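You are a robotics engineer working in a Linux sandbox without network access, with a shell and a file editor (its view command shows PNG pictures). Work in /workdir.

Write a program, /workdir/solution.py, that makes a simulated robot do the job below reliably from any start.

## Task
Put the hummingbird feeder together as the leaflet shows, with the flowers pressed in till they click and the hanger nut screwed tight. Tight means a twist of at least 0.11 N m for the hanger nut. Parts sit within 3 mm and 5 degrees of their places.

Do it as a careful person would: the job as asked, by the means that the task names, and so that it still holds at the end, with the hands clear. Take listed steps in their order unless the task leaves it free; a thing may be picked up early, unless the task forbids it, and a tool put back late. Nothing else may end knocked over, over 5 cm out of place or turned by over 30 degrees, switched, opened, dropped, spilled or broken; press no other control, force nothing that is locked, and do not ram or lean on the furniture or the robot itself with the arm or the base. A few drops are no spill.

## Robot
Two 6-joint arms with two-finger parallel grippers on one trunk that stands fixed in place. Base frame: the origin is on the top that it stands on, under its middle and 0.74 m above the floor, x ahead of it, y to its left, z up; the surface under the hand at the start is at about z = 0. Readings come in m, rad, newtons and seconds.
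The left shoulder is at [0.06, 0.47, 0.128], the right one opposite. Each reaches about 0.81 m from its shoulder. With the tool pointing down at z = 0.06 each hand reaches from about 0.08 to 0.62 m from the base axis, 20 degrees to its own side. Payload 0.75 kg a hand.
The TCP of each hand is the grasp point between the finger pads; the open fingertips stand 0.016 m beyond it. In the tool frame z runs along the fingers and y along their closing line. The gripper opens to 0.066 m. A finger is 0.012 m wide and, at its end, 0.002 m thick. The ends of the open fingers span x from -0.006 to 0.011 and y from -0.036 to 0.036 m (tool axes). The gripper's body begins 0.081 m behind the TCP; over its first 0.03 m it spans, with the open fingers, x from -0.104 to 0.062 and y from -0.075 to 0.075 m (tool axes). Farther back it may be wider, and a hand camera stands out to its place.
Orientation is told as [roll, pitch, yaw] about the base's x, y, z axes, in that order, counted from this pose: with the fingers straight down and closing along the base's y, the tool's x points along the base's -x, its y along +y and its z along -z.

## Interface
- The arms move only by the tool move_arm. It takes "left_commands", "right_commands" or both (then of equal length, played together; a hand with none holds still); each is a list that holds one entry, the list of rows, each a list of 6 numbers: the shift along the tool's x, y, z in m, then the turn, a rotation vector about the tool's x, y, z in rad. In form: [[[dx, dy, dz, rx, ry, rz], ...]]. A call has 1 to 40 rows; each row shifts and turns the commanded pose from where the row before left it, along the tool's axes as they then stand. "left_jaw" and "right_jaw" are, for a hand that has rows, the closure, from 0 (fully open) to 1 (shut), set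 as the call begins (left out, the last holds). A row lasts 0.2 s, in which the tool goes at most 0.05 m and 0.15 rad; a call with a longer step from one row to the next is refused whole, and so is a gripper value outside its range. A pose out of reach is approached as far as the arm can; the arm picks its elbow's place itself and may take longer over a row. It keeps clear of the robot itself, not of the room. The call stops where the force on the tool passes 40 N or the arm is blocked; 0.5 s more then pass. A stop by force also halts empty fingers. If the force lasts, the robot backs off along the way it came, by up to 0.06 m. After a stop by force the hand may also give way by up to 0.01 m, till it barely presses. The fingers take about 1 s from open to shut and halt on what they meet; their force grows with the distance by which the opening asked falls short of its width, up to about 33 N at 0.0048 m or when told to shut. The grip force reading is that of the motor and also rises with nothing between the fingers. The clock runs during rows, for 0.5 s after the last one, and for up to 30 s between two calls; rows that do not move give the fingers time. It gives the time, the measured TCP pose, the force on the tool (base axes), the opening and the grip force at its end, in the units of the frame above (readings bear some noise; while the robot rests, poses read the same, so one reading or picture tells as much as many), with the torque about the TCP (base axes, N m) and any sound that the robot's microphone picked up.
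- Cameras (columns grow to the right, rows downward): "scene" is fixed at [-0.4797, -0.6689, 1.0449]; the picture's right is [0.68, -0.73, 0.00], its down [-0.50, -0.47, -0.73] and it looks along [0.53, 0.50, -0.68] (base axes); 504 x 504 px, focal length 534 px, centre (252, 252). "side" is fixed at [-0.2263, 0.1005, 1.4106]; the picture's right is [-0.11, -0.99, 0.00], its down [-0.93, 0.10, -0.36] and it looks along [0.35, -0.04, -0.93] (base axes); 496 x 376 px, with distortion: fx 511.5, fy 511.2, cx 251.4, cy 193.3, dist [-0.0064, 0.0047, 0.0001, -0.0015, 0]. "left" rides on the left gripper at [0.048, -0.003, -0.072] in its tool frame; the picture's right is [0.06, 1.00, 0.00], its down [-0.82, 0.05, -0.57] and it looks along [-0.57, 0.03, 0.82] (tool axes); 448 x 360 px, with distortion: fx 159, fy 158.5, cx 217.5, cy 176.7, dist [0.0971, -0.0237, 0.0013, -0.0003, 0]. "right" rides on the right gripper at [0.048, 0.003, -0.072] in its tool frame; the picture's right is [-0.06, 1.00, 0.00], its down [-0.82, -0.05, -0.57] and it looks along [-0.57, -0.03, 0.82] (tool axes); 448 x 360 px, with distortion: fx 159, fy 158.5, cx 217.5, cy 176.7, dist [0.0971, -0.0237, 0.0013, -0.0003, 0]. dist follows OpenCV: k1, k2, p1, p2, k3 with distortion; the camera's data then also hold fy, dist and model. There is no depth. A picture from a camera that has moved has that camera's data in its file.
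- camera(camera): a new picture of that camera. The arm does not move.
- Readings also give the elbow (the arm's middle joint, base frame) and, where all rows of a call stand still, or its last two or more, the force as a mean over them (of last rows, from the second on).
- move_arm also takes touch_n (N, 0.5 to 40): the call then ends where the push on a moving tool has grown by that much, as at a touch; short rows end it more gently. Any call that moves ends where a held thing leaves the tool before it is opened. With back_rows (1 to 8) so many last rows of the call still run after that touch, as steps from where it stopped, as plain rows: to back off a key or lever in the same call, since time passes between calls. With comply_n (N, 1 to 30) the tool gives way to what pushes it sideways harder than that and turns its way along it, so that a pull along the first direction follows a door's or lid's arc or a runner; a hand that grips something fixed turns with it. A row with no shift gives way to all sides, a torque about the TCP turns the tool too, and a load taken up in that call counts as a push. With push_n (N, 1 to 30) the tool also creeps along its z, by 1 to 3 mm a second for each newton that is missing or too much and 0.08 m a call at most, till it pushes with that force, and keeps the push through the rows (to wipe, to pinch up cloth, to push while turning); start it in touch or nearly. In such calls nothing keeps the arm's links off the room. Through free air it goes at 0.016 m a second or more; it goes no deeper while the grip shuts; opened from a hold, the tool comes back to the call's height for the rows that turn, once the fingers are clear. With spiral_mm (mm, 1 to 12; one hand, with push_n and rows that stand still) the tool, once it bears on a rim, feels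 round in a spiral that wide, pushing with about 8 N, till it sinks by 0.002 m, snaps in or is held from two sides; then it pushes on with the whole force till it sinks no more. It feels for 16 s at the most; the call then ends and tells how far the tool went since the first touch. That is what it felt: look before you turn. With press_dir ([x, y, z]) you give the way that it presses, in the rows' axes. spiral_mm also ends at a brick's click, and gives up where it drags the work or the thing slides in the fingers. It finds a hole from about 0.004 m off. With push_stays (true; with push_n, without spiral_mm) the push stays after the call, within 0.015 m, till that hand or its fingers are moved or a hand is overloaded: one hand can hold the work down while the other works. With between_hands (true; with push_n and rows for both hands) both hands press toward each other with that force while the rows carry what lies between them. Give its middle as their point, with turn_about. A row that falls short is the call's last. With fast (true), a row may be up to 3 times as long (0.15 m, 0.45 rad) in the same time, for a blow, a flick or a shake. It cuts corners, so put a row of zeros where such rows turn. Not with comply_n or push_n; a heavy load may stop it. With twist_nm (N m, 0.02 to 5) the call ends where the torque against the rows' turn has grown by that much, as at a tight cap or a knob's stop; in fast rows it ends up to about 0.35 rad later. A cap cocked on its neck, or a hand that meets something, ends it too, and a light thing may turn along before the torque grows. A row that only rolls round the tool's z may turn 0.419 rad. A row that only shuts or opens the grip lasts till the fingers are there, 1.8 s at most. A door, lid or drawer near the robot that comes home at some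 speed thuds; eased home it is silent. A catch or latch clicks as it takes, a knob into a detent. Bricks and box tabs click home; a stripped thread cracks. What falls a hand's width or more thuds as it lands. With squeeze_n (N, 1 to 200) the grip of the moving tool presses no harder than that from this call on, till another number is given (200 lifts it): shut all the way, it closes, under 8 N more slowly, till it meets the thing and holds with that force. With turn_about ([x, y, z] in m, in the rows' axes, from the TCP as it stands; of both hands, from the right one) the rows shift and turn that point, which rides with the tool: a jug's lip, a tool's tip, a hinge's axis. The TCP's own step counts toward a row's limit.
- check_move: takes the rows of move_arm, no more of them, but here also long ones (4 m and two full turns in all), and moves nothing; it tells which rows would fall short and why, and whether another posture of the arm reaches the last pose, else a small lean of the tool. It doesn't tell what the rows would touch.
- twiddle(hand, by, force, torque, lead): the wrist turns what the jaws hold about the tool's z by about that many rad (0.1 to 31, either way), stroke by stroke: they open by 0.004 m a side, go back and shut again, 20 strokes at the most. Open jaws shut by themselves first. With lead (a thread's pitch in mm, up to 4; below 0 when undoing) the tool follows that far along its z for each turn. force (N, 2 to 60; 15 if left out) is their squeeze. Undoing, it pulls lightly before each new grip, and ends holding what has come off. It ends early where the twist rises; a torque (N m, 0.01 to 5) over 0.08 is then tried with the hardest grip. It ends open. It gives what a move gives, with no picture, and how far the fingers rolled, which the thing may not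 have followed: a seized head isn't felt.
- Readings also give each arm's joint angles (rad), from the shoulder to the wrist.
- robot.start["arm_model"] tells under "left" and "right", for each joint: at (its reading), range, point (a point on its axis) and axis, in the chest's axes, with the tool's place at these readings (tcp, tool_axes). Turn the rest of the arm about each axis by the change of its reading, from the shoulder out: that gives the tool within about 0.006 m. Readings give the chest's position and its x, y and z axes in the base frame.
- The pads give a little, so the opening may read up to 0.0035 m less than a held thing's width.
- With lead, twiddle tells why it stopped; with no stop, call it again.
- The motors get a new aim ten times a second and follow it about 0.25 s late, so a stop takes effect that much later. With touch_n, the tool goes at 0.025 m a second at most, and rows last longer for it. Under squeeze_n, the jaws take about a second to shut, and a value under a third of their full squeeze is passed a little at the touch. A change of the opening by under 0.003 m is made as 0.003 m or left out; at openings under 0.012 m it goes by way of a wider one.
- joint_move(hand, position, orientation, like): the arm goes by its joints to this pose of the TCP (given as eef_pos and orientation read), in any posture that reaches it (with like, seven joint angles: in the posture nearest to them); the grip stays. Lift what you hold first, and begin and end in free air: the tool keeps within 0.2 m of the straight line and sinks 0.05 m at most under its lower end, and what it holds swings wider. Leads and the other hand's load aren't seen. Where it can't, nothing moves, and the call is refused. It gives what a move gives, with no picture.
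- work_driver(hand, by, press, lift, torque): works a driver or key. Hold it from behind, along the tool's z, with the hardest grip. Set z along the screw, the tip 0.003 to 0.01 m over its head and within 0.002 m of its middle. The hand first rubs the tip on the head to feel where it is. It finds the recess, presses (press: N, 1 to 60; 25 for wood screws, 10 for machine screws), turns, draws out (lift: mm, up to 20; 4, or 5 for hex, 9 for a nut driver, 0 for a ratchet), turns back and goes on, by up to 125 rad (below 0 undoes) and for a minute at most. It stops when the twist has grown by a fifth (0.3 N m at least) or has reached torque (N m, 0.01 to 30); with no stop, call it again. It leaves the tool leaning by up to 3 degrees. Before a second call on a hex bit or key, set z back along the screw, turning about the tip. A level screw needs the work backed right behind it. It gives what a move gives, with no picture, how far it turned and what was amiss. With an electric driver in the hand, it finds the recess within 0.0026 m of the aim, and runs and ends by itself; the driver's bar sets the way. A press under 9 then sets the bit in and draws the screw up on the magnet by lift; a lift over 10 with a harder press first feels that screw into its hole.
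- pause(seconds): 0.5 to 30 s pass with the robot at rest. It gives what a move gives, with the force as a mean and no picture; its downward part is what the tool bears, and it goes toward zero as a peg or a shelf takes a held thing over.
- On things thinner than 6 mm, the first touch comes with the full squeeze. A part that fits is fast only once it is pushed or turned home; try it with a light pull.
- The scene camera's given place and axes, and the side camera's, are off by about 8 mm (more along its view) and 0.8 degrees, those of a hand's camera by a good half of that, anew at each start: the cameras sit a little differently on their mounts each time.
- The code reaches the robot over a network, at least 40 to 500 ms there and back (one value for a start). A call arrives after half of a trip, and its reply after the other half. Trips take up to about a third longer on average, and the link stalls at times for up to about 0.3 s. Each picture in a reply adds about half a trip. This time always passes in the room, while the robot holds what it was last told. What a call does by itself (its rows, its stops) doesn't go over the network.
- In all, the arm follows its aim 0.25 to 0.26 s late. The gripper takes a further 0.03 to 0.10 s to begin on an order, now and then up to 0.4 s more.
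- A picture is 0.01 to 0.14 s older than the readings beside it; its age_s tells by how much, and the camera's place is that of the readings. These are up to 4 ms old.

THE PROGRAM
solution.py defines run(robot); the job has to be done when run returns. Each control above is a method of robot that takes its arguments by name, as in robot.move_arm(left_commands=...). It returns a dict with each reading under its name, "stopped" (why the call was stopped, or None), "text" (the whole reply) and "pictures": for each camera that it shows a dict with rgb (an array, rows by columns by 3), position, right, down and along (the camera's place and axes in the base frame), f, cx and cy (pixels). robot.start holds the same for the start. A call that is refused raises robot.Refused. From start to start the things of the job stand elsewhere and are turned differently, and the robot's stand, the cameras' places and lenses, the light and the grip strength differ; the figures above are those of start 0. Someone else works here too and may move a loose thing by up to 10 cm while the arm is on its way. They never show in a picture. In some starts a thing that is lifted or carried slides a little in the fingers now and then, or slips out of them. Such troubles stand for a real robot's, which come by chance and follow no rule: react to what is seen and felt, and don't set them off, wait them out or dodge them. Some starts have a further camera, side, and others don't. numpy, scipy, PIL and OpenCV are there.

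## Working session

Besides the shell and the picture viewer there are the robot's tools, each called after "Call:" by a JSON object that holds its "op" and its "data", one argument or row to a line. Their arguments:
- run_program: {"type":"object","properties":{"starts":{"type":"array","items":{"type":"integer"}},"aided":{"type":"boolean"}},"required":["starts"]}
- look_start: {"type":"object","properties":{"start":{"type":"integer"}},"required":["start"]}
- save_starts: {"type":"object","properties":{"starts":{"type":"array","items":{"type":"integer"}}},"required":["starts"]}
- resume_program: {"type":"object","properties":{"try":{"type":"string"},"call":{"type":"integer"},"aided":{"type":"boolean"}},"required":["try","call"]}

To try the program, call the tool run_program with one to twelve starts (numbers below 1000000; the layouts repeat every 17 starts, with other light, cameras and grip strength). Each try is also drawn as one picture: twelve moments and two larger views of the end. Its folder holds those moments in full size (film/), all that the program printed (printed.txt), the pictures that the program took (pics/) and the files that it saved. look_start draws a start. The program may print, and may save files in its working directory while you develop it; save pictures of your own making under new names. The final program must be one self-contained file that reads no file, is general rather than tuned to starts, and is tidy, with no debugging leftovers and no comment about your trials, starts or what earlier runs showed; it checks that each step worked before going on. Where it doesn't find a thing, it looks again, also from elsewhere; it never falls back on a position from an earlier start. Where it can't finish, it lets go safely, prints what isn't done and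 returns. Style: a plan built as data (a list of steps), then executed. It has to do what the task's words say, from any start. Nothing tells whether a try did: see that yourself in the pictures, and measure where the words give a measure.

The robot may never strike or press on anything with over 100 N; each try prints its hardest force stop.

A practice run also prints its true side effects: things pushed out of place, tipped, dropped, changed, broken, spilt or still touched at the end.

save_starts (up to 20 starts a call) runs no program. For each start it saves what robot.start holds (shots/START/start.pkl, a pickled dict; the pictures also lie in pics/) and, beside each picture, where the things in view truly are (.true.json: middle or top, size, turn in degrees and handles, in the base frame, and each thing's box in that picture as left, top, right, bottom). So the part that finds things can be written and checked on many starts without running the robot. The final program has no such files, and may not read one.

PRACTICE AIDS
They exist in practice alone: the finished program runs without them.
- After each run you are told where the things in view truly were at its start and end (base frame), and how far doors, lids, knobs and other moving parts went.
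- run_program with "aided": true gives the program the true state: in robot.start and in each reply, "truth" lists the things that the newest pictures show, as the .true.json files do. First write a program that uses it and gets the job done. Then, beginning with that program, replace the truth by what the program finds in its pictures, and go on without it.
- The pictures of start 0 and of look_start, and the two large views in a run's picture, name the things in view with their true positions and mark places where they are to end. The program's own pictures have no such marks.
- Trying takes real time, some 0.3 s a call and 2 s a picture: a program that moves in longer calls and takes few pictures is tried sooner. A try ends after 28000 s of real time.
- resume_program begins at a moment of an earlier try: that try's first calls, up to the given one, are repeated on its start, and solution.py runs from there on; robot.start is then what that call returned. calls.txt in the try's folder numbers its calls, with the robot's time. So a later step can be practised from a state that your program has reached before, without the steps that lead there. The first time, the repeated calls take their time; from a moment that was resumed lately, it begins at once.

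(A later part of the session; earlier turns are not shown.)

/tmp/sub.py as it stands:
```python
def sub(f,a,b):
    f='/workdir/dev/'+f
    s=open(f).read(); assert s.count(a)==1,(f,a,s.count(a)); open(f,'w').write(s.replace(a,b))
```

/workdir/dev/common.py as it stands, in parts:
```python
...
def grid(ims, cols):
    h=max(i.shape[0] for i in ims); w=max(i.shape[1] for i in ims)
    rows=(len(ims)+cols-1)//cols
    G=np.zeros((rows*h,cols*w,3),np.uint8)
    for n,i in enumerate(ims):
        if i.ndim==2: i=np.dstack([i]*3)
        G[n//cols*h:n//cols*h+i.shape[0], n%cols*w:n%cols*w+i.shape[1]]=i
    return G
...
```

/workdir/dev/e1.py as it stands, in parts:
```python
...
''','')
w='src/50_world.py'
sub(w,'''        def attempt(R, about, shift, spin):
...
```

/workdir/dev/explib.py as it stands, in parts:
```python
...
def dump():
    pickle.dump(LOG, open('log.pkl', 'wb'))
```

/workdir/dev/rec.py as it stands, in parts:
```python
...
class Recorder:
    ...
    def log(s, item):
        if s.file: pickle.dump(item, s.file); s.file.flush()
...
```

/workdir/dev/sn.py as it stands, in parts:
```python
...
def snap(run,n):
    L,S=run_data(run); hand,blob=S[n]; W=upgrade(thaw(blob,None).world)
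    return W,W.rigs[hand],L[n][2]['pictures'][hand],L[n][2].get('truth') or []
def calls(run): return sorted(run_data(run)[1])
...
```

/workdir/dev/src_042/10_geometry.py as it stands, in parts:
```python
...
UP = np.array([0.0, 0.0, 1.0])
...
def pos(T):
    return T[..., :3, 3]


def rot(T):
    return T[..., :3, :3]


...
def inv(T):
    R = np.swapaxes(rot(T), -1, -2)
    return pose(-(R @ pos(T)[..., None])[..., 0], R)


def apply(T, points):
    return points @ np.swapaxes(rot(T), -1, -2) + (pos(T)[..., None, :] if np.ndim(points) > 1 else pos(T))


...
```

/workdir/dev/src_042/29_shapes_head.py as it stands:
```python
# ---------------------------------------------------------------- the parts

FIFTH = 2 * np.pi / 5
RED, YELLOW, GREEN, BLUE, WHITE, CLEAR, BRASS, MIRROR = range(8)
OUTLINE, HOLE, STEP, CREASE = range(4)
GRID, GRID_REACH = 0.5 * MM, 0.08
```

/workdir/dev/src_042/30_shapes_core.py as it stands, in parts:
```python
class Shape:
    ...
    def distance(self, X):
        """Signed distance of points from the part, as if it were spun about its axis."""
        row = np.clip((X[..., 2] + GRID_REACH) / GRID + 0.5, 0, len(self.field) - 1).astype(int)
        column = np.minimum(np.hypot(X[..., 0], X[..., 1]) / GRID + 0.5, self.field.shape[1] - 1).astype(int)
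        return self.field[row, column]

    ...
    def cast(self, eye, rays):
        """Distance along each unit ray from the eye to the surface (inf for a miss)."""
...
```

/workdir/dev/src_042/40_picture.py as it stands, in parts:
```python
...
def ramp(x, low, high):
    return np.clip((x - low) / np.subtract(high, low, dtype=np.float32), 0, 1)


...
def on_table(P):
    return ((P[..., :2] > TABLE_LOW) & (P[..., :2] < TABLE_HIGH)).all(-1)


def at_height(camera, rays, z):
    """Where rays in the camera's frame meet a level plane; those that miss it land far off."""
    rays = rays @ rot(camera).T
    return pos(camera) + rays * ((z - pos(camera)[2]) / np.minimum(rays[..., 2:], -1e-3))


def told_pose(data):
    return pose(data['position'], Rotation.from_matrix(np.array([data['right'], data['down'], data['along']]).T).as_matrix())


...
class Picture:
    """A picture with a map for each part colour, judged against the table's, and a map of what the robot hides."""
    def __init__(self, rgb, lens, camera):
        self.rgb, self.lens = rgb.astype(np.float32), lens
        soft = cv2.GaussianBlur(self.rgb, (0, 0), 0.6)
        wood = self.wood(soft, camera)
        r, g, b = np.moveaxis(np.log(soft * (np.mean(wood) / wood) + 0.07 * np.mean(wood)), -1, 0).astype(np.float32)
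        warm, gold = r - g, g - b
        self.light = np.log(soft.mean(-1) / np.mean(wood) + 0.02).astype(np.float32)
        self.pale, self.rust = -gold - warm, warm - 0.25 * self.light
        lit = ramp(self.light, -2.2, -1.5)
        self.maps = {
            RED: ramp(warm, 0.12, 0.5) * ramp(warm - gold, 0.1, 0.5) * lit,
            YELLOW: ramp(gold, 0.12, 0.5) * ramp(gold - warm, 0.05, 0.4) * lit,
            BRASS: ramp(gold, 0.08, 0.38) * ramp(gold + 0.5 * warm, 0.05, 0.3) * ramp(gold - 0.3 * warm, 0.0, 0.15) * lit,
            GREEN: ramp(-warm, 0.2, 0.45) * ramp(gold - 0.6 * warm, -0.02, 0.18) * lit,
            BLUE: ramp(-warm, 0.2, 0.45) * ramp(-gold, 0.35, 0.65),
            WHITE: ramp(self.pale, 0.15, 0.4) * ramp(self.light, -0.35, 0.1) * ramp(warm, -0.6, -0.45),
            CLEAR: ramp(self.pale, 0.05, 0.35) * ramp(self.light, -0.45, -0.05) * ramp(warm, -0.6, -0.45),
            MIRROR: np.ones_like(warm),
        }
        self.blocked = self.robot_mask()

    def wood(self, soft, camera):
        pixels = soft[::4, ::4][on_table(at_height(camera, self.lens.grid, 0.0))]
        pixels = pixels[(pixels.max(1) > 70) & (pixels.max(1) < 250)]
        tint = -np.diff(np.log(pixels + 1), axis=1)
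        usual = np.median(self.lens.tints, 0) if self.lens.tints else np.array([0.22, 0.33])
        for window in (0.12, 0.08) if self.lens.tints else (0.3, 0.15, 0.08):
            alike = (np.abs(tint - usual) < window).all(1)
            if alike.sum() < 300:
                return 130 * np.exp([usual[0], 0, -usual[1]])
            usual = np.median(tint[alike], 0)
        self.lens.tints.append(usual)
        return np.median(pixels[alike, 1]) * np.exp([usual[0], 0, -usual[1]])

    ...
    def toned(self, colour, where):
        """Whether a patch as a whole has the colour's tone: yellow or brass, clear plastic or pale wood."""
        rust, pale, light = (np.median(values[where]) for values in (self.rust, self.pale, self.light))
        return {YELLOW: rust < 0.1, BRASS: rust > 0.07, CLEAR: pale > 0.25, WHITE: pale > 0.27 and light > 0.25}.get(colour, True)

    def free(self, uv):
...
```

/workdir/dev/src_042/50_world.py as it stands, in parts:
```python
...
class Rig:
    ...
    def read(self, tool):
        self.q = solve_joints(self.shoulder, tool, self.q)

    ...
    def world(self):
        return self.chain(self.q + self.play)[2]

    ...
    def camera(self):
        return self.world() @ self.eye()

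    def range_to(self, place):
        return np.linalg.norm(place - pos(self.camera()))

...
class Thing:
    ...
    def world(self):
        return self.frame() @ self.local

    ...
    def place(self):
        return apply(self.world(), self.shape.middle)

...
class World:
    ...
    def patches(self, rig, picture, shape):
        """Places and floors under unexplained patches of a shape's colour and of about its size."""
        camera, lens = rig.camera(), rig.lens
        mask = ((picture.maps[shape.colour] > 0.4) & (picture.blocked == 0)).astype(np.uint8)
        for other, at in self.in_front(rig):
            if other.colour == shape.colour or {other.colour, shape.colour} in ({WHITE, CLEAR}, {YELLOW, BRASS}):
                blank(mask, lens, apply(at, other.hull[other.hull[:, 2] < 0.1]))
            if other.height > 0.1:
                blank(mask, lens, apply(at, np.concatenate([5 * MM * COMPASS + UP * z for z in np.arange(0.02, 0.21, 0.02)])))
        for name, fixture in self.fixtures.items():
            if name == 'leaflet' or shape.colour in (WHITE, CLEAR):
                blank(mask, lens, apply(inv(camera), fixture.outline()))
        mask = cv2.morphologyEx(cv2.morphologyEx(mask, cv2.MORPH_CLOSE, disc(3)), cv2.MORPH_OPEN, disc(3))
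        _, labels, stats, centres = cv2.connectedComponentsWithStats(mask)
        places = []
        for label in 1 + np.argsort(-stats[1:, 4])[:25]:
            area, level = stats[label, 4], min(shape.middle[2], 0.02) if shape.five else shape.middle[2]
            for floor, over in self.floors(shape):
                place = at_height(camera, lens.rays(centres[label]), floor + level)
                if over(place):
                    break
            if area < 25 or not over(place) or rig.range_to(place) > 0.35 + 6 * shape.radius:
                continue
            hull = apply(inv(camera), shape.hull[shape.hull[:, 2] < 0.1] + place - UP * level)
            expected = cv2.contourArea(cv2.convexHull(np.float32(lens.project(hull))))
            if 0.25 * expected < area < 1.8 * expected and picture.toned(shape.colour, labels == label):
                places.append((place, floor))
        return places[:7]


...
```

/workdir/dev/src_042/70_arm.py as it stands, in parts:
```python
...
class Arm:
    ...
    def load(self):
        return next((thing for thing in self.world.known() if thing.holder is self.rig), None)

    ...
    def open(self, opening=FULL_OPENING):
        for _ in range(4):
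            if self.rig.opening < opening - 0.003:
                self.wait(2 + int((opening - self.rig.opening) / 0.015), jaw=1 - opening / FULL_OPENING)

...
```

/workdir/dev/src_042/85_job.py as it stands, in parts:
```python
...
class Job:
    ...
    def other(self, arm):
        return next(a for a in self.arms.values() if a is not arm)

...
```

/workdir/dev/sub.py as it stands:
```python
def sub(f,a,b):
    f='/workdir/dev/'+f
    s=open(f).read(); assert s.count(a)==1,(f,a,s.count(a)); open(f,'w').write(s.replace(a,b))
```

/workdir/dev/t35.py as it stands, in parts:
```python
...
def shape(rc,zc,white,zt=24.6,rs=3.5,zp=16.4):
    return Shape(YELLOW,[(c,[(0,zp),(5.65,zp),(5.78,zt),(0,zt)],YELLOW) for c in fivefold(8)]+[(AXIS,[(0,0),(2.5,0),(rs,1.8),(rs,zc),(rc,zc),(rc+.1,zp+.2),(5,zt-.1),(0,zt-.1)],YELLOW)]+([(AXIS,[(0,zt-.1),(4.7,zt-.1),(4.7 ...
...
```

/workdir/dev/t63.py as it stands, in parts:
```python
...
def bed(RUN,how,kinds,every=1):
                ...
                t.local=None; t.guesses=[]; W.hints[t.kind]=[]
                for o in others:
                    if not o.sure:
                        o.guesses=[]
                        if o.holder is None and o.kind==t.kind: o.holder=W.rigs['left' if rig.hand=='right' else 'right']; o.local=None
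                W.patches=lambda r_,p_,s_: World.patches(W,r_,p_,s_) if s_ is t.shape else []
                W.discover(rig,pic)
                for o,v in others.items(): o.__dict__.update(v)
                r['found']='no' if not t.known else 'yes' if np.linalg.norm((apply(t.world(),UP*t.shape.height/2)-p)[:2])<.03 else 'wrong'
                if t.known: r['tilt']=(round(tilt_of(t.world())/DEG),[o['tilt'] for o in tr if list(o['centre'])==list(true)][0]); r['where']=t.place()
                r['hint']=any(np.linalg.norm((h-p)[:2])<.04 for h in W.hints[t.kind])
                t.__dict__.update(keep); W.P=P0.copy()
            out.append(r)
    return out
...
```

```bash
cd /workdir/dev; python3 - <<'E'
from sub import sub
sub('t63.py',"np.linalg.norm((apply(t.world(),UP*t.shape.height/2)-p)[:2])<.03 else","np.linalg.norm((apply(rig.camera()@t.match.pose,UP*t.shape.height/2)-p)[:2])<.03 else")
E
cat t62.py; python3 - <<'E'
import pickle
R=pickle.load(open('/tmp/bed/old_042_start96.pkl','rb'))
print([(r['n'],round(r['far'],2)) for r in R if r['kind']=='tube'])
R=pickle.load(open('/tmp/bed/old_042_start101.pkl','rb'))
print([(r['n'],r['hand'][0],round(r['far'],2)) for r in R if r['kind']=='moat'])
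E
```

```text
"""t62.py RUN kind n,n,..: raw crop, and maps round a part's true place."""
import sys
from sn import *
RUN,kind=sys.argv[1:3]; ims=[]
for n in map(int,sys.argv[3].split(',')):
    W,rig,d,tr=snap(RUN,n); pic=W.observe(rig,d); t=W[kind]
    p=t.place() if t.known else np.array([o['centre'] for o in tr if NAME.get(o['name'])==kind][0])
    uv=rig.lens.project(apply(inv(rig.camera()),p[None]))[0]
    k=3; up=lambda a: cv2.resize(np.uint8(np.clip(a,0,255)),None,fx=k,fy=k,interpolation=cv2.INTER_CUBIC)
    g=lambda a: up(np.dstack([a*255]*3))
    c=t.shape.colour
    ims.append(np.vstack([crop(up(d['rgb']),uv,125,k,'%d %s'%(n,t.match and '%.2f'%t.match.support)),crop(g(pic.maps[c]),uv,125,k,'map'),crop(g(ramp(pic.pale,-.2,.6)),uv,125,k,'pale')]))
    x,y=np.int32(uv); print(n,'tints',np.median(rig.lens.tints,0).round(2),rig.lens.tints[-1].round(2),len(rig.lens.tints),'rgb',d['rgb'][y,x-12:x+13:4].tolist())
sheet(ims,len(ims))
[(9, np.float64(0.35)), (21, np.float64(0.29)), (24, np.float64(0.31)), (27, np.float64(0.31)), (30, np.float64(0.28)), (115, np.float64(0.28)), (118, np.float64(0.43)), (343, np.float64(0.22)), (346, np.float64(0.25)), (349, np.float64(0.24)), (367, np.float64(0.4)), (378, np.float64(0.36)), (390, np.float64(0.29)), (393, np.float64(0.31)), (399, np.float64(0.27)), (428, np.float64(0.24)), (431, np.float64(0.24)), (434, np.float64(0.24)), (443, np.float64(0.44)), (455, np.float64(0.31)), (458, np.float64(0.39)), (461, np.float64(0.36)), (473, np.float64(0.29)), (476, np.float64(0.31)), (482, np.float64(0.27)), (514, np.float64(0.31)), (517, np.float64(0.3)), (526, np.float64(0.24)), (529, np.float64(0.24)), (535, np.float64(0.44)), (544, np.float64(0.36)), (556, np.float64(0.29)), (559, np.float64(0.31)), (562, np.float64(0.31)), (565, np.float64(0.28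)), (594, np.float64(0.37)), (597, np.float64(0.44)), (600, np.float64(0.44)), (603, np.float64(0.24)), (615, np.float64(0.24)), (618, np.float64(0.24)), (627, np.float64(0.36)), (639, np.float64(0.29)), (642, np.float64(0.31)), (648, np.float64(0.27)), (680, np.float64(0.31)), (683, np.float64(0.3)), (692, np.float64(0.43)), (698, np.float64(0.25)), (701, np.float64(0.23)), (707, np.float64(0.37)), (710, np.float64(0.36)), (722, np.float64(0.29)), (725, np.float64(0.31)), (731, np.float64(0.27)), (763, np.float64(0.31)), (766, np.float64(0.29)), (777, np.float64(0.24)), (780, np.float64(0.23)), (789, np.float64(0.43)), (795, np.float64(0.36)), (807, np.float64(0.29)), (810, np.float64(0.31)), (816, np.float64(0.27))]
[(37, 'r', np.float64(0.42)), (40, 'r', np.float64(0.33)), (43, 'r', np.float64(0.37)), (52, 'r', np.float64(0.39)), (286, 'r', np.float64(0.22)), (293, 'r', np.float64(0.22)), (472, 'r', np.float64(0.14)), (475, 'r', np.float64(0.25)), (478, 'r', np.float64(0.24)), (481, 'r', np.float64(0.24)), (487, 'r', np.float64(0.42)), (490, 'r', np.float64(0.14)), (496, 'r', np.float64(0.1)), (499, 'r', np.float64(0.1)), (502, 'r', np.float64(0.11)), (505, 'r', np.float64(0.11)), (514, 'r', np.float64(0.15)), (517, 'r', np.float64(0.24)), (522, 'l', np.float64(0.14)), (526, 'l', np.float64(0.24)), (530, 'r', np.float64(0.24)), (533, 'r', np.float64(0.24)), (536, 'r', np.float64(0.37)), (540, 'l', np.float64(0.14)), (543, 'l', np.float64(0.23)), (546, 'l', np.float64(0.24)), (549, 'l', np.float64(0.24)), (560, 'l', np.float64(0.36)), (566, 'l', np.float64(0.42)), (578, 'l', np.float64(0.42)), (581, 'l', np.float64(0.44)), (591, 'r', np.float64(0.44)), (603, 'r', np.float64(0.42)), (606, 'r', np.float64(0.45)), (609, 'r', np.float64(0.24)), (613, 'l', np.float64(0.24)),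 (616, 'l', np.float64(0.24)), (627, 'l', np.float64(0.36)), (633, 'l', np.float64(0.41)), (645, 'l', np.float64(0.42)), (648, 'l', np.float64(0.44)), (658, 'r', np.float64(0.44)), (670, 'r', np.float64(0.42)), (673, 'r', np.float64(0.45)), (676, 'r', np.float64(0.24)), (680, 'l', np.float64(0.24)), (683, 'l', np.float64(0.24)), (694, 'l', np.float64(0.36)), (700, 'l', np.float64(0.41)), (712, 'l', np.float64(0.41)), (715, 'l', np.float64(0.44)), (725, 'r', np.float64(0.43)), (737, 'r', np.float64(0.42)), (740, 'r', np.float64(0.45)), (743, 'r', np.float64(0.24)), (747, 'l', np.float64(0.24)), (750, 'l', np.float64(0.24)), (761, 'l', np.float64(0.36)), (767, 'l', np.float64(0.41)), (779, 'l', np.float64(0.42)), (782, 'l', np.float64(0.44)), (792, 'r', np.float64(0.44)), (804, 'r', np.float64(0.42)), (807, 'r', np.float64(0.45)), (810, 'r', np.float64(0.24)), (814, 'l', np.float64(0.24)), (817, 'l', np.float64(0.24)), (828, 'l', np.float64(0.36)), (834, 'l', np.float64(0.41)), (846, 'l', np.float64(0.41)), (849, 'l', np.float64(0.44)), (859, 'r', np.float64(0.43)), (871, 'r', np.float64(0.42)), (874, 'r', np.float64(0.45)), (877, 'r', np.float64(0.24)), (881, 'l', np.float64(0.24)), (884, 'l', np.float64(0.24)), (895, 'l', np.float64(0.37)), (901, 'l', np.float64(0.41)), (913, 'l', np.float64(0.41)), (916, 'l', np.float64(0.44)), (926, 'r', np.float64(0.43)), (938, 'r', np.float64(0.42)), (941, 'r', np.float64(0.45))]
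```

```bash
cd /workdir/dev; python3 t62.py 042_start96 tube 21,343,346,428,603,780; cp /tmp/a.png /tmp/b.png; python3 t62.py 042_start101 moat 286,472,496,514,522,543
```

```text
21 tints [0.17 0.25] [0.14 0.22] 5 rgb [[231, 228, 239], [255, 255, 244], [254, 253, 253], [241, 251, 249], [240, 255, 253], [234, 247, 243], [254, 255, 254]]
343 tints [0.17 0.23] [0.18 0.25] 37 rgb [[254, 253, 228], [255, 255, 254], [218, 223, 214], [254, 255, 255], [253, 255, 255], [252, 255, 255], [250, 255, 255]]
346 tints [0.17 0.23] [0.16 0.24] 38 rgb [[230, 254, 254], [231, 255, 255], [228, 254, 255], [223, 246, 246], [254, 255, 252], [255, 249, 209], [246, 220, 178]]
428 tints [0.17 0.24] [0.16 0.24] 47 rgb [[253, 254, 206], [255, 255, 251], [217, 228, 221], [222, 235, 231], [245, 255, 255], [243, 254, 252], [213, 231, 231]]
603 tints [0.17 0.24] [0.17 0.24] 69 rgb [[237, 253, 253], [221, 246, 249], [220, 247, 248], [224, 248, 248], [227, 250, 249], [233, 251, 249], [242, 255, 252]]
780 tints [0.17 0.24] [0.17 0.25] 95 rgb [[236, 255, 254], [238, 254, 253], [235, 255, 255], [228, 249, 244], [254, 255, 253], [255, 255, 235], [255, 236, 192]]
286 tints [0.16 0.22] [0.16 0.23] 24 rgb [[93, 140, 201], [66, 94, 147], [22, 51, 111], [16, 42, 99], [11, 32, 78], [7, 26, 68], [15, 45, 96]]
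472 tints [0.16 0.22] [0.15 0.22] 37 rgb [[85, 98, 125], [135, 169, 216], [44, 49, 67], [25, 21, 22], [100, 127, 172], [137, 159, 198], [109, 111, 130]]
496 tints [0.15 0.22] [0.15 0.22] 44 rgb [[100, 133, 194], [108, 123, 159], [75, 67, 71], [53, 42, 35], [81, 73, 76], [89, 118, 179], [134, 155, 204]]
514 tints [0.15 0.22] [0.14 0.23] 48 rgb [[112, 112, 126], [112, 121, 146], [140, 162, 192], [23, 20, 19], [26, 22, 22], [138, 158, 190], [115, 126, 150]]
522 tints [0.11 0.21] [0.12 0.22] 52 rgb [[135, 141, 161], [76, 99, 140], [162, 199, 251], [159, 201, 248], [174, 208, 251], [130, 155, 195], [145, 155, 177]]
543 tints [0.11 0.21] [0.1  0.21] 55 rgb [[170, 199, 244], [95, 114, 152], [140, 147, 165], [120, 134, 162], [174, 163, 166], [209, 178, 136], [223, 197, 157]]
```

View /tmp/b.png

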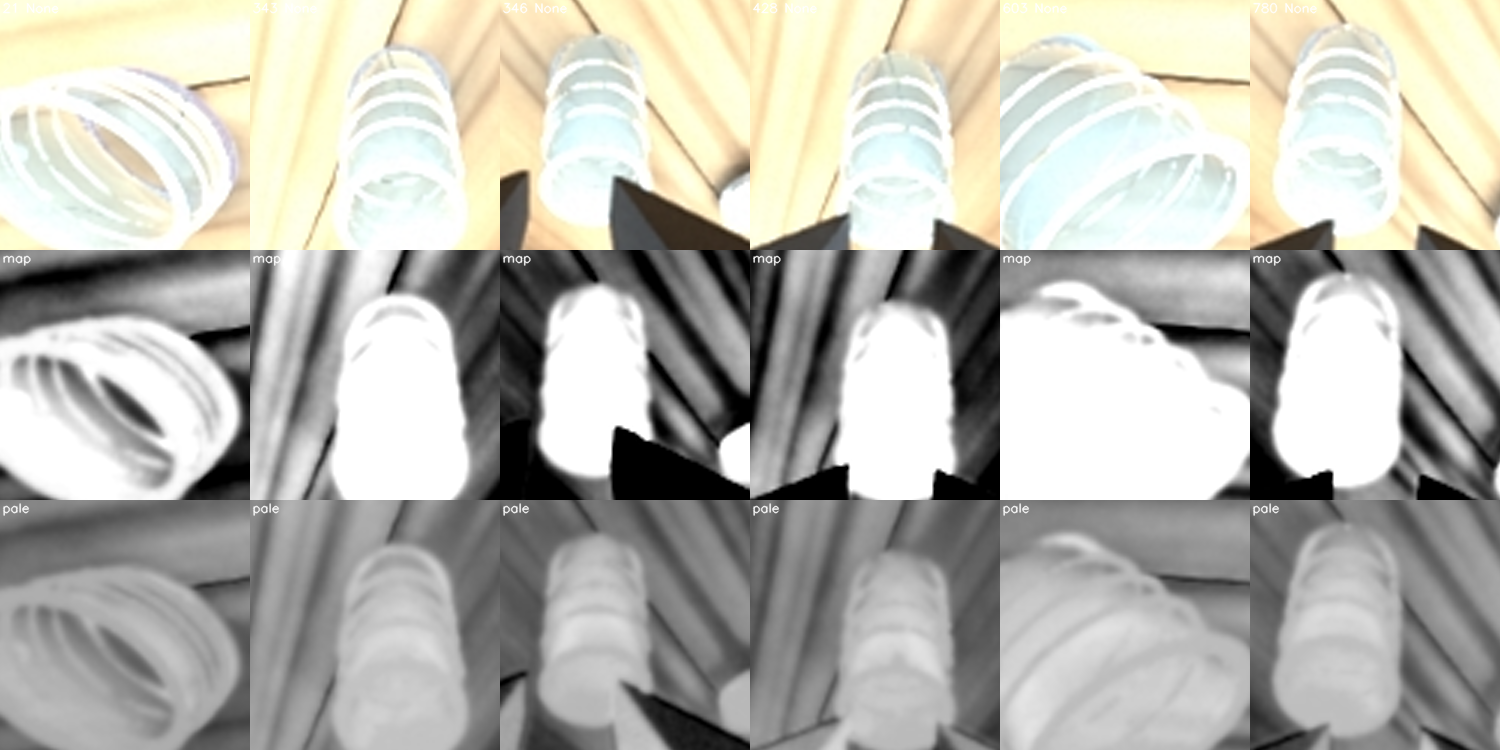

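View /tmp/a.png

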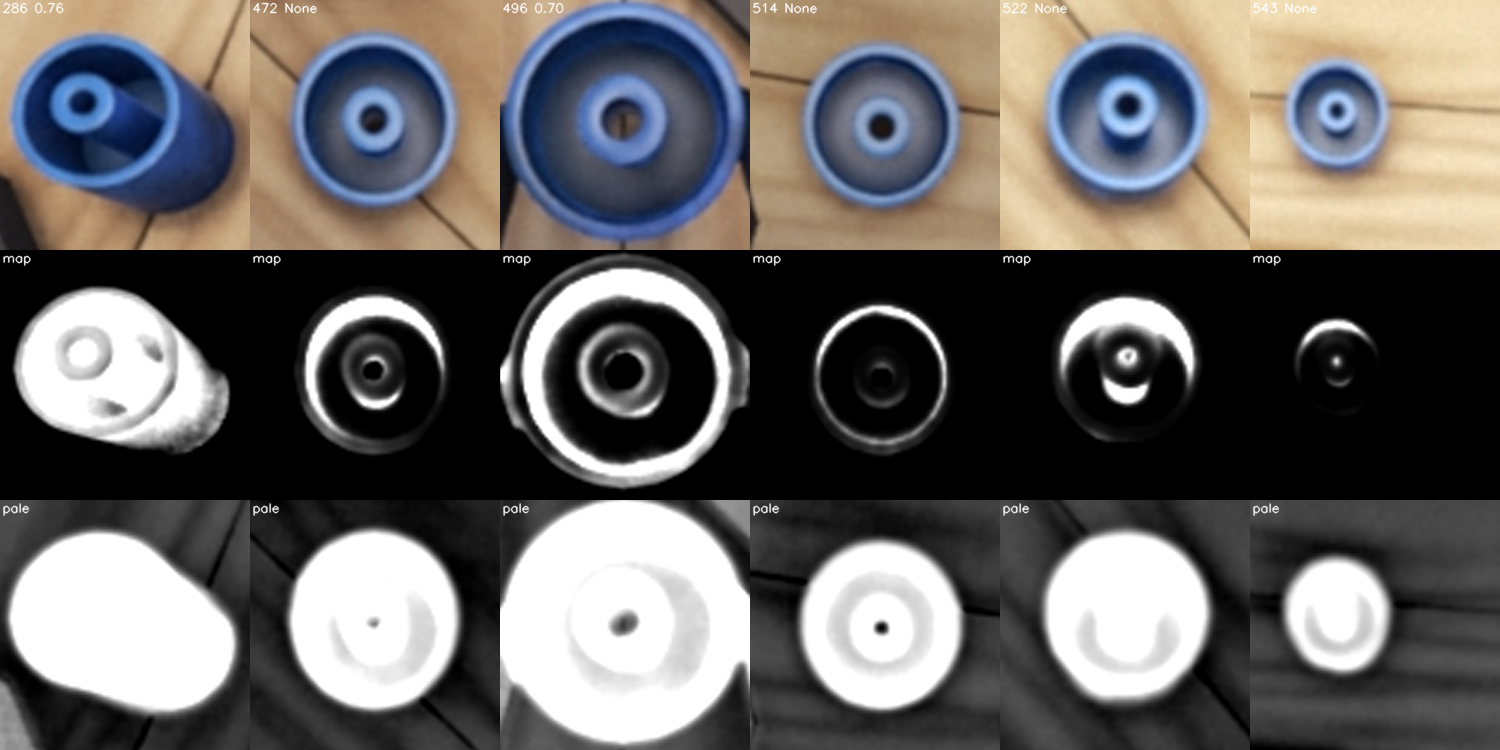

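```bash
cd /workdir/dev; python3 - <<'E'
import glob,os
R=sorted(p.split('/')[3] for p in glob.glob('/workdir/runs/*/snaps.pkl'))
print([r for r in R if os.path.exists('/workdir/runs/%s/log.pkl'%r)])
print([r for r in R if not os.path.exists('/workdir/runs/%s/log.pkl'%r)])
E
cat /tmp/todo.txt | tr '\n' ' '; cat mksnaps.py; sed -n 1,40p replay.py; cat src/30_shapes_core.py | sed -n 1,136p
```

```text
['026_start2', '030_start24', '031_start37', '031_start38', '031_start39', '031_start40', '042_start101', '042_start96']
['026_start0', '026_start3', '026_start4', '027_start1', '027_start10', '027_start11', '027_start12', '027_start13', '027_start14', '027_start15', '027_start5', '027_start6', '027_start7', '027_start8', '027_start9', '030_start1', '030_start12', '030_start16', '030_start2', '030_start20', '030_start25', '030_start28', '030_start32', '030_start5', '030_start6', '030_start9']
031_start37 031_start38 031_start39 031_start40 031_start41 031_start42 031_start43 031_start44 031_start45 031_start46 031_start47 031_start48 032_start49 032_start50 032_start51 032_start52 032_start53 032_start54 032_start55 032_start56 032_start57 032_start58 032_start59 032_start60 036_start63 036_start65 036_start67 036_start68 036_start70 036_start72 039_start61 039_start62 039_start64 039_start66 039_start69 039_start71 039_start73 039_start74 039_start75 039_start76 039_start77 039_start78 042_start100 042_start89 042_start91 042_start92 042_start93 042_start94 042_start95 042_start97 042_start98 042_start99 from rp import *
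import pickle,sys,io,contextlib,types
for run in sys.argv[1:]:
    S={}
    def patch(G):
        A=G['Arm']; snap=A.snap
        def s(a):
            d=snap(a); S[a.robot.n]=(a.hand,G['freeze'](types.SimpleNamespace(world=a.world))); return d
        A.snap=s
    with contextlib.redirect_stdout(io.StringIO()): replay(run,107 if run=='026_start2' else 330 if run in('027_start6',) else None,patch)
    pickle.dump(S,open('/workdir/runs/%s/snaps.pkl'%run,'wb')); print(run,len(S),flush=True)
import pickle
def read_log(run):
    out=[]
    with open('/workdir/runs/%s/log.pkl'%run,'rb') as f:
        while True:
            try: out.append(pickle.load(f))
            except EOFError: return out
class Replay:
    replay=True
    class Refused(Exception): pass
    def __init__(s,run): s.L=read_log(run); s.start=s.L[0][2]; s.i=0
    def __getattr__(s,name):
        def call(**kw):
            s.i+=1
            if s.i>=len(s.L): raise SystemExit('log ends')
            n,k,r=s.L[s.i]
            if n!=name: raise SystemExit('diverged at %d: %s vs %s'%(s.i,name,n))
            if isinstance(r,str): raise s.Refused(r)
            return r
        return call
class Shape:
    """A part as a union of solids of revolution about its z, with round marks and straight bars; sizes are in mm."""

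    def __init__(self, colour, solids, marks=(), bars=(), loose=(), rests=(), five=False):
        self.colour, self.five = colour, five
        faces, corners = [], []
        for centre, profile, hue in solids:
            profile = np.array(profile, float) * MM
            first = len(faces)
            for k, a in enumerate(profile):
                faces.append((*np.multiply(centre, MM), *a, *profile[(k + 1) % len(profile)], hue))
                corners.append((first + (k - 1) % len(profile), first + k))
        faces, self.corners = np.array(faces), np.array(corners)
        self.centre, self.a, self.b, self.hue = faces[:, :2], faces[:, 2:4], faces[:, 4:6], faces[:, 6].astype(int)
        self.length = np.linalg.norm(self.b - self.a, axis=1)
        self.run = unit(self.b - self.a)
        self.normal = self.run[:, ::-1] * [1, -1]
        self.marks, self.bars = marks, np.array(bars, float).reshape(-1, 7) * MM
        self.loose = np.array(loose, float).reshape(-1, 2) * MM
        self.rests = [turn(1, tilt * DEG) @ turn(2, FIFTH / 2 * (tilt > 0)) for tilt in rests]
        swept = [np.array(profile, float) * MM + np.outer([r > 0 for r, _ in profile], [np.linalg.norm(centre) * MM, 0])
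                 for centre, profile, _ in solids] + [self.loose] * (len(loose) > 0)
        self.radius, self.height = np.concatenate(swept).max(0)
        self.middle = UP * min(self.height / 2, 0.045)
        around = heading(np.arange(20) * np.pi / 10)
        rims = [np.r_[c, z] + r * around for c, (r, z) in zip(self.centre, self.a)]
        self.hull = np.concatenate(rims + [UP * z + r * around for r, z in self.loose])
        self.size = np.linalg.norm(self.hull - self.middle, axis=1).max()
        inside = np.zeros((int((self.height + 2 * GRID_REACH) / GRID), int((self.radius + GRID_REACH) / GRID)), np.uint8)
        for profile in swept:
            cv2.fillPoly(inside, [np.int32(np.round((profile + [0, GRID_REACH]) / GRID))], 1)
        self.field = GRID * np.subtract(*(cv2.distanceTransform(m, cv2.DIST_L2, 0) for m in (1 - inside, inside)))

    def distance(self, X):
        """Signed distance of points from the part, as if it were spun about its axis."""
        row = np.clip((X[..., 2] + GRID_REACH) / GRID + 0.5, 0, len(self.field) - 1).astype(int)
        column = np.minimum(np.hypot(X[..., 0], X[..., 1]) / GRID + 0.5, self.field.shape[1] - 1).astype(int)
        return self.field[row, column]

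    def resting(self, place, R, floor=0.0):
        """The pose in which the part, turned by R, lies on a level floor with its middle over a place."""
        return pose(np.r_[place[:2] - (R @ self.middle)[:2], floor - (self.hull @ R[2]).min()], R)

    def settled(self, R):
        """How the part comes to rest when it is let go on a floor turned by R."""
        rest = min(self.rests[:3], key=lambda rest: abs(np.arccos(rest[2, 2]) - angle_between(R[:, 2], UP)))
        return swing(R[:, 2], turn(2, azimuth(R[:, 2])) @ rest[:, 2]) @ R

    def cast(self, eye, rays):
        """Distance along each unit ray from the eye to the surface (inf for a miss)."""
        o = eye[:2] - self.centre
        nr, nz = self.normal.T
        h, dz = (self.normal * self.a).sum(1) - nz * eye[2], rays[:, 2:]
        A = nr ** 2 * (1 - dz ** 2) - (nz * dz) ** 2
        B = nr ** 2 * (rays[:, :2] @ o.T) + h * nz * dz
        D = B * B - A * (nr ** 2 * (o ** 2).sum(1) - h * h)
        root = np.sqrt(np.maximum(D, 0))
        A = np.where(np.abs(A) < 1e-12, 1e-12, A)
        best = np.full(len(rays), np.inf)
        for t in ((-B - root) / A, (-B + root) / A):
            r = np.hypot(o[:, 0] + t * rays[:, :1], o[:, 1] + t * rays[:, 1:2]) - self.a[:, 0]
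            z = eye[2] + t * dz - self.a[:, 1]
            along = r * self.run[:, 0] + z * self.run[:, 1]
            hit = (t > 0) & (along >= 0) & (along <= self.length) & (np.abs(r * nr + z * nz) < 2e-5)
            best = np.minimum(best, np.where(hit, t, np.inf).min(1))
        return best

    def edges(self, eye, focal):
        """Edge points in view from the eye: place, outward direction, kind, hue and whether they show the spin."""
        pixel = np.linalg.norm(eye - self.middle) / focal
        spacing = max(2 * pixel, self.radius / 22)
        found = []

        def circle(centre, r, z):
            count = int(np.clip(2 * np.pi * r / spacing, 12, 140))
            out = heading(np.arange(count) * 2 * np.pi / count)
            return np.r_[centre, z] + out * r, out

        def add(P, tangent, hint, kind, hue, centre):
            rows = np.empty((len(P), 12))
            rows[:, :3], rows[:, 3:6], rows[:, 6:9], rows[:, 9], rows[:, 10:] = P, tangent, hint, kind, (hue, np.any(centre))
            found.append(rows)

        for i, j in self.corners:
            (r, z), n, m = self.a[j], self.normal[i], self.normal[j]
            if r == 0 or n[0] * m[1] - n[1] * m[0] <= 0:
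                continue
            P, out = circle(self.centre[j], r, z)
            back = unit(eye - P)
            front = [(out * back).sum(1) * v[0] + back[:, 2] * v[1] for v in (n, m)]
            contour = (front[0] > 0) != (front[1] > 0)
            keep = contour | ((np.minimum(*front) > 0.25) & (n @ m < 0.3))
            add(P[keep], out[keep][:, [1, 0, 2]] * [-1, 1, 0], out[keep] * (n + m)[0] + UP * (n + m)[1],
                np.where(contour, STEP, CREASE)[keep], self.hue[j], self.centre[j])
        for j in np.nonzero((self.normal[:, 0] > 0.05) & (self.length > 2 * pixel))[0]:
            o, (nr, nz) = eye[:2] - self.centre[j], self.normal[j]
            cosine = (nr * self.a[j, 0] - nz * (eye[2] - self.a[j, 1])) / (nr * np.linalg.norm(o) + 1e-9)
            count = int(self.length[j] / spacing) + 1
            rz = self.a[j] + np.outer((np.arange(count) + 0.5) / count, self.b[j] - self.a[j])
            for sign in (-1, 1) if abs(cosine) < 1 else ():
                out = heading(azimuth(o) + sign * np.arccos(cosine))
                add(np.r_[self.centre[j], 0] + rz[:, :1] * out + rz[:, 1:] * UP, self.run[j, 0] * out + self.run[j, 1] * UP,
                    nr * out + nz * UP, STEP, self.hue[j], self.centre[j])
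        for centre, r, z, kind, hue in self.marks:
            P, out = circle(np.multiply(centre, MM), r * MM, z * MM)
            if unit(eye - P.mean(0))[2] > 0.3 and r * MM > 1.2 * pixel:
                add(P, out[:, [1, 0, 2]] * [-1, 1, 0], out, kind, hue, centre)
        for bar in self.bars:
            P = np.linspace(bar[:3], bar[3:6], 4)
            side = unit(np.cross(bar[3:6] - bar[:3], P - eye))
            for sign in (-1, 1):
                add(P + sign * side * bar[6], bar[3:6] - bar[:3], sign * side, STEP, self.colour, True)
        found = np.concatenate(found)
        P, (kind, hue, spun) = found[:, :3], found[:, 9:].T.astype(int)
        side = unit(np.cross(found[:, 3:6], P - eye))
        side *= np.where((side * found[:, 6:9]).sum(1) < 0, -1, 1)[:, None]
        depth = np.linalg.norm(P - eye, axis=1)
        near, far = (self.cast(eye, unit(P + side * (depth * px / focal)[:, None] - eye)) for px in (0.3, 2.0))
        seen = (near > depth - 1.5 * MM) & (far > depth - 3 * MM - 3 * pixel)
        if len(self.loose):
            to_loop = UP * self.loose[:, 1].mean() - eye
            seen &= np.linalg.norm(np.cross(unit(P - eye), to_loop), axis=1) > self.loose[:, 0].max()
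        kind = np.where((kind == STEP) & np.isinf(far), OUTLINE, kind)
        return P[seen], side[seen], kind[seen], hue[seen], spun[seen] > 0


def hoop(radius, z, thickness):
    """Profile of a round wire bent to a ring."""
    steps = (np.arange(12) + 0.5) * np.pi / 6
    return np.c_[radius + 1.02 * thickness * np.cos(steps), z + 1.02 * thickness * np.sin(steps)]


def fivefold(radius):
    return [radius * heading(k * FIFTH)[:2] for k in range(5)]
```

```bash
cd /workdir/dev; cat > t66.py <<'E'
"""t66.py RUN..: pixels of each followed part and of the table, with the wood's colour; to /tmp/pix/RUN.pkl"""
import sys,os
os.environ['OMP_NUM_THREADS']=os.environ['OPENBLAS_NUM_THREADS']='1'; os.environ['SRC']='src_042'
from sn import *
cv2.setNumThreads(1); os.makedirs('/tmp/pix',exist_ok=True); rng=np.random.default_rng(0)
for RUN in sys.argv[1:]:
    out=[]; C=calls(RUN)
    for k,n in enumerate(C[:110]):
        W,rig,d,tr=snap(RUN,n); rig.read(told_pose(d)@inv(rig.mount)); rig.play=np.zeros(6)
        pic=Picture(d['rgb'],rig.lens,rig.camera()); soft=cv2.GaussianBlur(pic.rgb,(0,0),.6); wood=pic.wood(soft,rig.camera())
        if k<16: continue
        rays=rig.lens.grid.reshape(-1,3); px=soft[::4,::4].reshape(-1,3); shape2=rig.lens.grid.shape[:2]
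        depth=np.full(len(rays),np.inf); who=np.full(len(rays),-1)
        for i,t in enumerate(W.things):
            if not t.known: continue
            T=inv(rig.camera())@t.world(); c=apply(T,t.shape.middle)
            near=(np.linalg.norm(np.cross(rays,c),axis=1)<t.shape.size)&(rays@c>0)
            if not near.any(): continue
            h=np.full(len(rays),np.inf); h[near]=t.shape.cast(pos(inv(T)),rays[near]@rot(T))
            who[h<depth]=i; depth=np.minimum(depth,h)
        free=(pic.blocked[::4,::4].reshape(-1)==0)
        def add(kind,on,m,far):
            m=cv2.erode(m.reshape(shape2).astype(np.uint8),np.ones((3,3))).reshape(-1)>0; m&=free
            if m.sum()>=4: out.append(dict(run=RUN,n=n,hand=rig.hand,kind=kind,on=on,far=far,wood=wood,px=px[rng.permutation(np.nonzero(m)[0])[:(400 if kind=='table' else 80)]]))
        for i,t in enumerate(W.things):
            if t.known and t.sightings and rig.range_to(t.place())<.3: add(t.kind,'table' if t.holder is None else 'hand' if isinstance(t.holder,Rig) else 'feeder',who==i,rig.range_to(t.place()))
        P=at_height(rig.camera(),rays,0.); m=(who<0)&on_table(P)
        for f in W.fixtures.values(): m&=f.distance(P)>.04
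        add('table','table',m,0)
    pickle.dump(out,open('/tmp/pix/%s.pkl'%RUN,'wb'))
E
time python3 t66.py 042_start96 042_start101 030_start24 031_start37 031_start38 031_start39 031_start40
cat > t67.py <<'E'
import glob,pickle,numpy as np,sys
R=[r for f in sorted(glob.glob('/tmp/pix/*.pkl')) for r in pickle.load(open(f,'rb'))]
def feat(r):
    w=r['wood']; x=np.log(r['px']*(w.mean()/w)+.07*w.mean())
    return np.c_[x[:,0]-x[:,1],x[:,1]-x[:,2],np.log(r['px'].mean(1)/w.mean()+.02)]
if __name__=='__main__':
  cams=sorted({(r['run'],r['hand']) for r in R})
  for c in cams:
    S=[r for r in R if (r['run'],r['hand'])==c]; w=np.median([r['wood'] for r in S],0)
    s='%-6s%s lvl %3.0f tint %.2f %.2f'%(c[0][9:],c[1][0],w[1],*-np.diff(np.log(w)))
    for k in sys.argv[1:]:
        F=[feat(r) for r in S if r['kind']==k and (r['on']=='table' or k in('shade','tube','stopper'))]
        s+=' | %s '%k[:4]+(' '.join('%5.2f'%v for v in np.median(np.concatenate(F),0)) if F else ' '*17)
    print(s)
E
python3 t67.py moat stopper tube shade
```

```text
24    l lvl 132 tint 0.21 0.33 | moat                   | stop -0.20 -0.29  0.61 | tube -0.23 -0.25  0.14 | shad -0.71  0.05 -0.23
24    r lvl 127 tint 0.22 0.34 | moat -0.61 -0.78 -1.22 | stop                   | tube -0.21 -0.21  0.08 | shad -0.69  0.04 -0.29
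37    l lvl 125 tint 0.20 0.29 | moat                   | stop -0.18 -0.25  0.58 | tube -0.16 -0.20 -0.02 | shad                  
37    r lvl 139 tint 0.22 0.33 | moat -0.40 -0.58 -0.89 | stop -0.21 -0.32 -0.67 | tube -0.21 -0.26  0.07 | shad -0.68  0.02 -0.42
38    l lvl 159 tint 0.27 0.36 | moat                   | stop -0.25 -0.34  0.47 | tube -0.17 -0.22  0.08 | shad -0.69  0.03 -0.38
38    r lvl 117 tint 0.20 0.36 | moat -0.61 -0.78 -1.14 | stop -0.22 -0.31  0.37 | tube -0.24 -0.27  0.22 | shad -0.75  0.06 -0.40
39    l lvl 166 tint 0.21 0.31 | moat                   | stop -0.19 -0.29  0.44 | tube -0.16 -0.23  0.03 | shad -0.69  0.05 -0.34
39    r lvl 148 tint 0.16 0.28 | moat -0.59 -0.75 -1.24 | stop -0.13 -0.20  0.32 | tube -0.18 -0.23  0.20 | shad -0.71  0.04 -0.32
40    l lvl 130 tint 0.24 0.31 | moat                   | stop -0.20 -0.25  0.57 | tube -0.19 -0.26  0.08 | shad                  
40    r lvl 141 tint 0.21 0.27 | moat -0.62 -0.83 -1.27 | stop -0.19 -0.27  0.55 | tube -0.25 -0.30  0.09 | shad -0.71  0.02 -0.36
101   l lvl 186 tint 0.12 0.21 | moat -0.18 -0.38 -0.32 | stop -0.14 -0.20  0.35 | tube -0.14 -0.22 -0.00 | shad -0.65  0.08 -0.39
101   r lvl 172 tint 0.16 0.22 | moat -0.36 -0.52 -0.71 | stop -0.13 -0.21  0.29 | tube -0.14 -0.22  0.02 | shad -0.67  0.08 -0.48
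96    l lvl 186 tint 0.17 0.25 | moat                   | stop -0.15 -0.23  0.32 | tube                   | shad                  
96    r lvl 133 tint 0.17 0.27 | moat -0.58 -0.78 -1.24 | stop                   | tube                   | shad -0.63  0.02 -0.36
real	0m35.343s
user	0m34.317s
sys	0m0.346s
```

```bash
cd /workdir/dev; python3 - <<'E'
from sub import sub
f='src/40_picture.py'
sub(f,"""        wood = self.wood(soft, camera)
        r, g, b = np.moveaxis(np.log(soft * (np.mean(wood) / wood) + 0.07 * np.mean(wood)), -1, 0).astype(np.float32)
        warm, gold = r - g, g - b
        self.light = np.log(soft.mean(-1) / np.mean(wood) + 0.02).astype(np.float32)
""","""        table = soft[::4, ::4][on_table(at_height(camera, lens.grid, 0.0))]
        table = table[table.max(1) > 70]
        wood = self.wood(table[table.max(1) < 250])
        whole = uncut(soft, wood, np.median(table[:, 2]) if len(table) else wood[2])
        r, g, b = np.moveaxis(np.log(whole * (np.mean(wood) / wood) + 0.07 * np.mean(wood)), -1, 0).astype(np.float32)
        warm, gold = r - g, g - b
        self.light = np.log(soft.mean(-1) / min(np.mean(wood), 175) + 0.02).astype(np.float32)
""")
sub(f,"""    def wood(self, soft, camera):
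        pixels = soft[::4, ::4][on_table(at_height(camera, self.lens.grid, 0.0))]
        pixels = pixels[(pixels.max(1) > 70) & (pixels.max(1) < 250)]
""","""    def wood(self, pixels):
""")
sub(f,"""def told_pose(data):""","""def uncut(rgb, wood, usual_blue):
    \"\"\"Gives back the green and red that a camera has cut off from bright wood, as the next channel suggests them.\"\"\"
    rgb, woody = rgb.copy(), 1 - ramp(rgb[..., 2], min(1.25 * usual_blue, 236), min(1.5 * usual_blue, 250))
    for k in (1, 0):
        rgb[..., k] += woody * ramp(rgb[..., k], 244, 252) * np.maximum(rgb[..., k + 1] * wood[k] / wood[k + 1] - rgb[..., k], 0)
    return rgb


def told_pose(data):""")
sub(f,"BLUE: ramp(-warm, 0.2, 0.45) * ramp(-gold, 0.35, 0.65),","BLUE: ramp(self.pale, 0.25, 0.95) * ramp(-gold, 0.15, 0.35),")
sub(f,"""        \"\"\"Whether a patch as a whole has the colour's tone: yellow or brass, clear plastic or pale wood.\"\"\"
        rust, pale, light = (np.median(values[where]) for values in (self.rust, self.pale, self.light))
        return {YELLOW: rust < 0.1, BRASS: rust > 0.07, CLEAR: pale > 0.25, WHITE: pale > 0.27 and light > 0.25}.get(colour, True)
""","""        \"\"\"Whether a patch as a whole has the colour's tone: yellow or brass, blue or grey, clear plastic or pale wood.\"\"\"
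        rust, pale, light = (np.median(values[where]) for values in (self.rust, self.pale, self.light))
        return {YELLOW: rust < 0.1, BRASS: rust > 0.07, BLUE: np.quantile(self.pale[where], 0.9) > 0.75, CLEAR: pale > 0.25,
                WHITE: pale > 0.27 and light > 0.25}.get(colour, True)
""")
f='src/50_world.py'
sub(f,"""            if other.colour == shape.colour or {other.colour, shape.colour} in ({WHITE, CLEAR}, {YELLOW, BRASS}):""",
"""            if other.colour == shape.colour or any({other.colour, shape.colour} <= alike for alike in (PALE, GOLDEN)):""")
sub(f,"shape.colour in (WHITE, CLEAR):","shape.colour in PALE:")
sub('src/29_shapes_head.py',"OUTLINE, HOLE, STEP, CREASE = range(4)","PALE, GOLDEN = {BLUE, WHITE, CLEAR}, {YELLOW, BRASS}\nOUTLINE, HOLE, STEP, CREASE = range(4)")
E
K=tube,stopper,moat,shade,nut,flower,cover,basin
(SRC=src_042 python3 t63.py old g1 $K 042_start96 042_start101 &  python3 t63.py new g1 $K 042_start96 042_start101; wait);  python3 t65.py old,new
```

```text
2 runs
basin   table  old     n  54 ok  72% sup 0.69 d 0.0/0.0 | 96l:19/30 101l:10/13 96r:8/9
basin   table  new     n  54 ok  72% sup 0.69 d 0.0/0.0 | 96l:19/30 101l:10/13 96r:8/9
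basin   hand   old     n   1 ok 100% sup 0.67 d 0.0/0.0 | 101l:1/1
basin   hand   new     n   1 ok 100% sup 0.67 d 0.0/0.0 | 101l:1/1
shade   table  old     n   1 ok 100% sup 0.99 d 0.0/0.0 | 101r:1/1
shade   table  new     n   1 ok 100% sup 0.99 d 0.0/0.0 | 101r:1/1
shade   hand   old     n   3 ok 100% sup 0.93 d 0.0/0.0 | 101r:3/3
shade   hand   new     n   3 ok 100% sup 0.93 d 0.0/0.0 | 101r:3/3
shade   feeder old     n  28 ok 100% sup 0.95 d 0.0/0.0 | 101r:4/4 101l:24/24
shade   feeder new     n  28 ok 100% sup 0.95 d 0.0/0.0 | 101r:4/4 101l:24/24
shade   FIND   old     n  22 ok 100% wrong 0 tilt 0 hint 0 | 101l:2/2 101r:4/4 96l:14/14
shade   FIND   new     n  22 ok 100% wrong 0 tilt 0 hint 0 | 101l:2/2 101r:4/4 96l:14/14
tube    table  old     n   3 ok  67% sup 0.66 d 0.0/0.0 | 101l:2/3
tube    table  new     n   3 ok  67% sup 0.67 d 0.0/0.0 | 101l:2/3
tube    hand   old     n   3 ok 100% sup 0.89 d 0.0/0.0 | 101l:3/3
tube    hand   new     n   3 ok 100% sup 0.89 d 0.0/0.0 | 101l:3/3
tube    feeder old     n   3 ok  67% sup 1.00 d 0.0/0.0 | 101r:0/1 101l:2/2
tube    feeder new     n   3 ok  67% sup 1.00 d 0.0/0.0 | 101r:0/1 101l:2/2
tube    FIND   old     n  62 ok   6% wrong 0 tilt 0 hint 2 | 96l:0/57 101l:4/5
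tube    FIND   new     n  62 ok   8% wrong 0 tilt 0 hint 42 | 96l:1/57 101l:4/5
flower  table  old     n  34 ok  74% sup 0.77 d 0.0/0.0 | 96l:10/15 101l:8/11 101r:2/3
flower  table  new     n  34 ok  71% sup 0.76 d 0.0/0.1 | 96l:9/15 101l:8/11 101r:2/3
flower  hand   old     n  30 ok  97% sup 0.91 d 0.0/0.0 | 96r:8/9 101l:9/9 101r:6/6
flower  hand   new     n  30 ok  97% sup 0.91 d 0.0/0.1 | 96r:8/9 101l:9/9 101r:6/6
flower  feeder old     n 130 ok  85% sup 0.84 d 0.0/0.0 | 96l:24/44 101l:40/40 101r:21/21
flower  feeder new     n 130 ok  78% sup 0.85 d 0.0/0.1 | 96l:16/44 101l:40/40 101r:21/21
flower  FIND   old     n  55 ok  51% wrong 3 tilt 0 hint 9 | 96l:4/14 101l:7/15 96r:9/15
flower  FIND   new     n  55 ok  51% wrong 3 tilt 0 hint 9 | 96l:4/14 101l:7/15 96r:9/15
cover   table  old     n   3 ok 100% sup 0.85 d 0.0/0.0 | 101l:1/1 96l:2/2
cover   table  new     n   3 ok 100% sup 0.85 d 0.0/0.0 | 101l:1/1 96l:2/2
cover   hand   old     n   6 ok 100% sup 0.72 d 0.0/0.0 | 101l:3/3 96l:3/3
cover   hand   new     n   6 ok 100% sup 0.72 d 0.0/0.0 | 101l:3/3 96l:3/3
cover   feeder old     n  27 ok  89% sup 0.80 d 0.0/0.0 | 96l:6/9 101l:10/10 101r:4/4
cover   feeder new     n  27 ok  89% sup 0.80 d 0.0/0.0 | 96l:6/9 101l:10/10 101r:4/4
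cover   FIND   old     n  10 ok  80% wrong 0 tilt 0 hint 1 | 96r:0/1 96l:4/5 101l:4/4
cover   FIND   new     n  10 ok  80% wrong 0 tilt 0 hint 1 | 96r:0/1 96l:4/5 101l:4/4
stopper table  old     n   5 ok  80% sup 0.88 d 0.0/0.0 | 96l:2/3 101l:2/2
stopper table  new     n   5 ok  80% sup 0.87 d 0.0/0.1 | 96l:2/3 101l:2/2
stopper hand   old     n   3 ok 100% sup 0.91 d 0.0/0.0 | 101l:3/3
stopper hand   new     n   3 ok 100% sup 0.91 d 0.0/0.0 | 101l:3/3
stopper feeder old     n   2 ok  50% sup 0.90 d 0.0/0.0 | 101r:0/1 101l:1/1
stopper feeder new     n   2 ok  50% sup 0.90 d 0.0/0.0 | 101r:0/1 101l:1/1
stopper FIND   old     n  47 ok  34% wrong 0 tilt 0 hint 12 | 96l:12/41 101l:4/6
stopper FIND   new     n  47 ok  43% wrong 0 tilt 0 hint 13 | 96l:15/41 101l:5/6
nut     table  old     n   4 ok 100% sup 0.80 d 0.0/0.0 | 101r:2/2 96l:2/2
nut     table  new     n   4 ok 100% sup 0.81 d 0.0/0.0 | 101r:2/2 96l:2/2
nut     FIND   old     n  41 ok 100% wrong 0 tilt 0 hint 0 | 101r:30/30 96r:9/9 96l:2/2
nut     FIND   new     n  41 ok 100% wrong 0 tilt 0 hint 0 | 101r:30/30 96r:9/9 96l:2/2
moat    table  old     n  36 ok  19% sup 0.73 d 0.0/0.0 | 101l:0/16 101r:2/15 96r:5/5
moat    table  new     n  36 ok  67% sup 0.80 d 0.1/0.3 | 101l:4/16 101r:15/15 96r:5/5
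moat    hand   old     n   4 ok 100% sup 0.75 d 0.0/0.0 | 101r:4/4
moat    hand   new     n   4 ok 100% sup 0.91 d 0.6/10.2 | 101r:4/4
moat    FIND   old     n  96 ok  27% wrong 0 tilt 0 hint 48 | 101l:0/34 101r:2/38 96r:24/24
moat    FIND   new     n  96 ok  99% wrong 0 tilt 0 hint 1 | 101l:33/34 101r:38/38 96r:24/24
```

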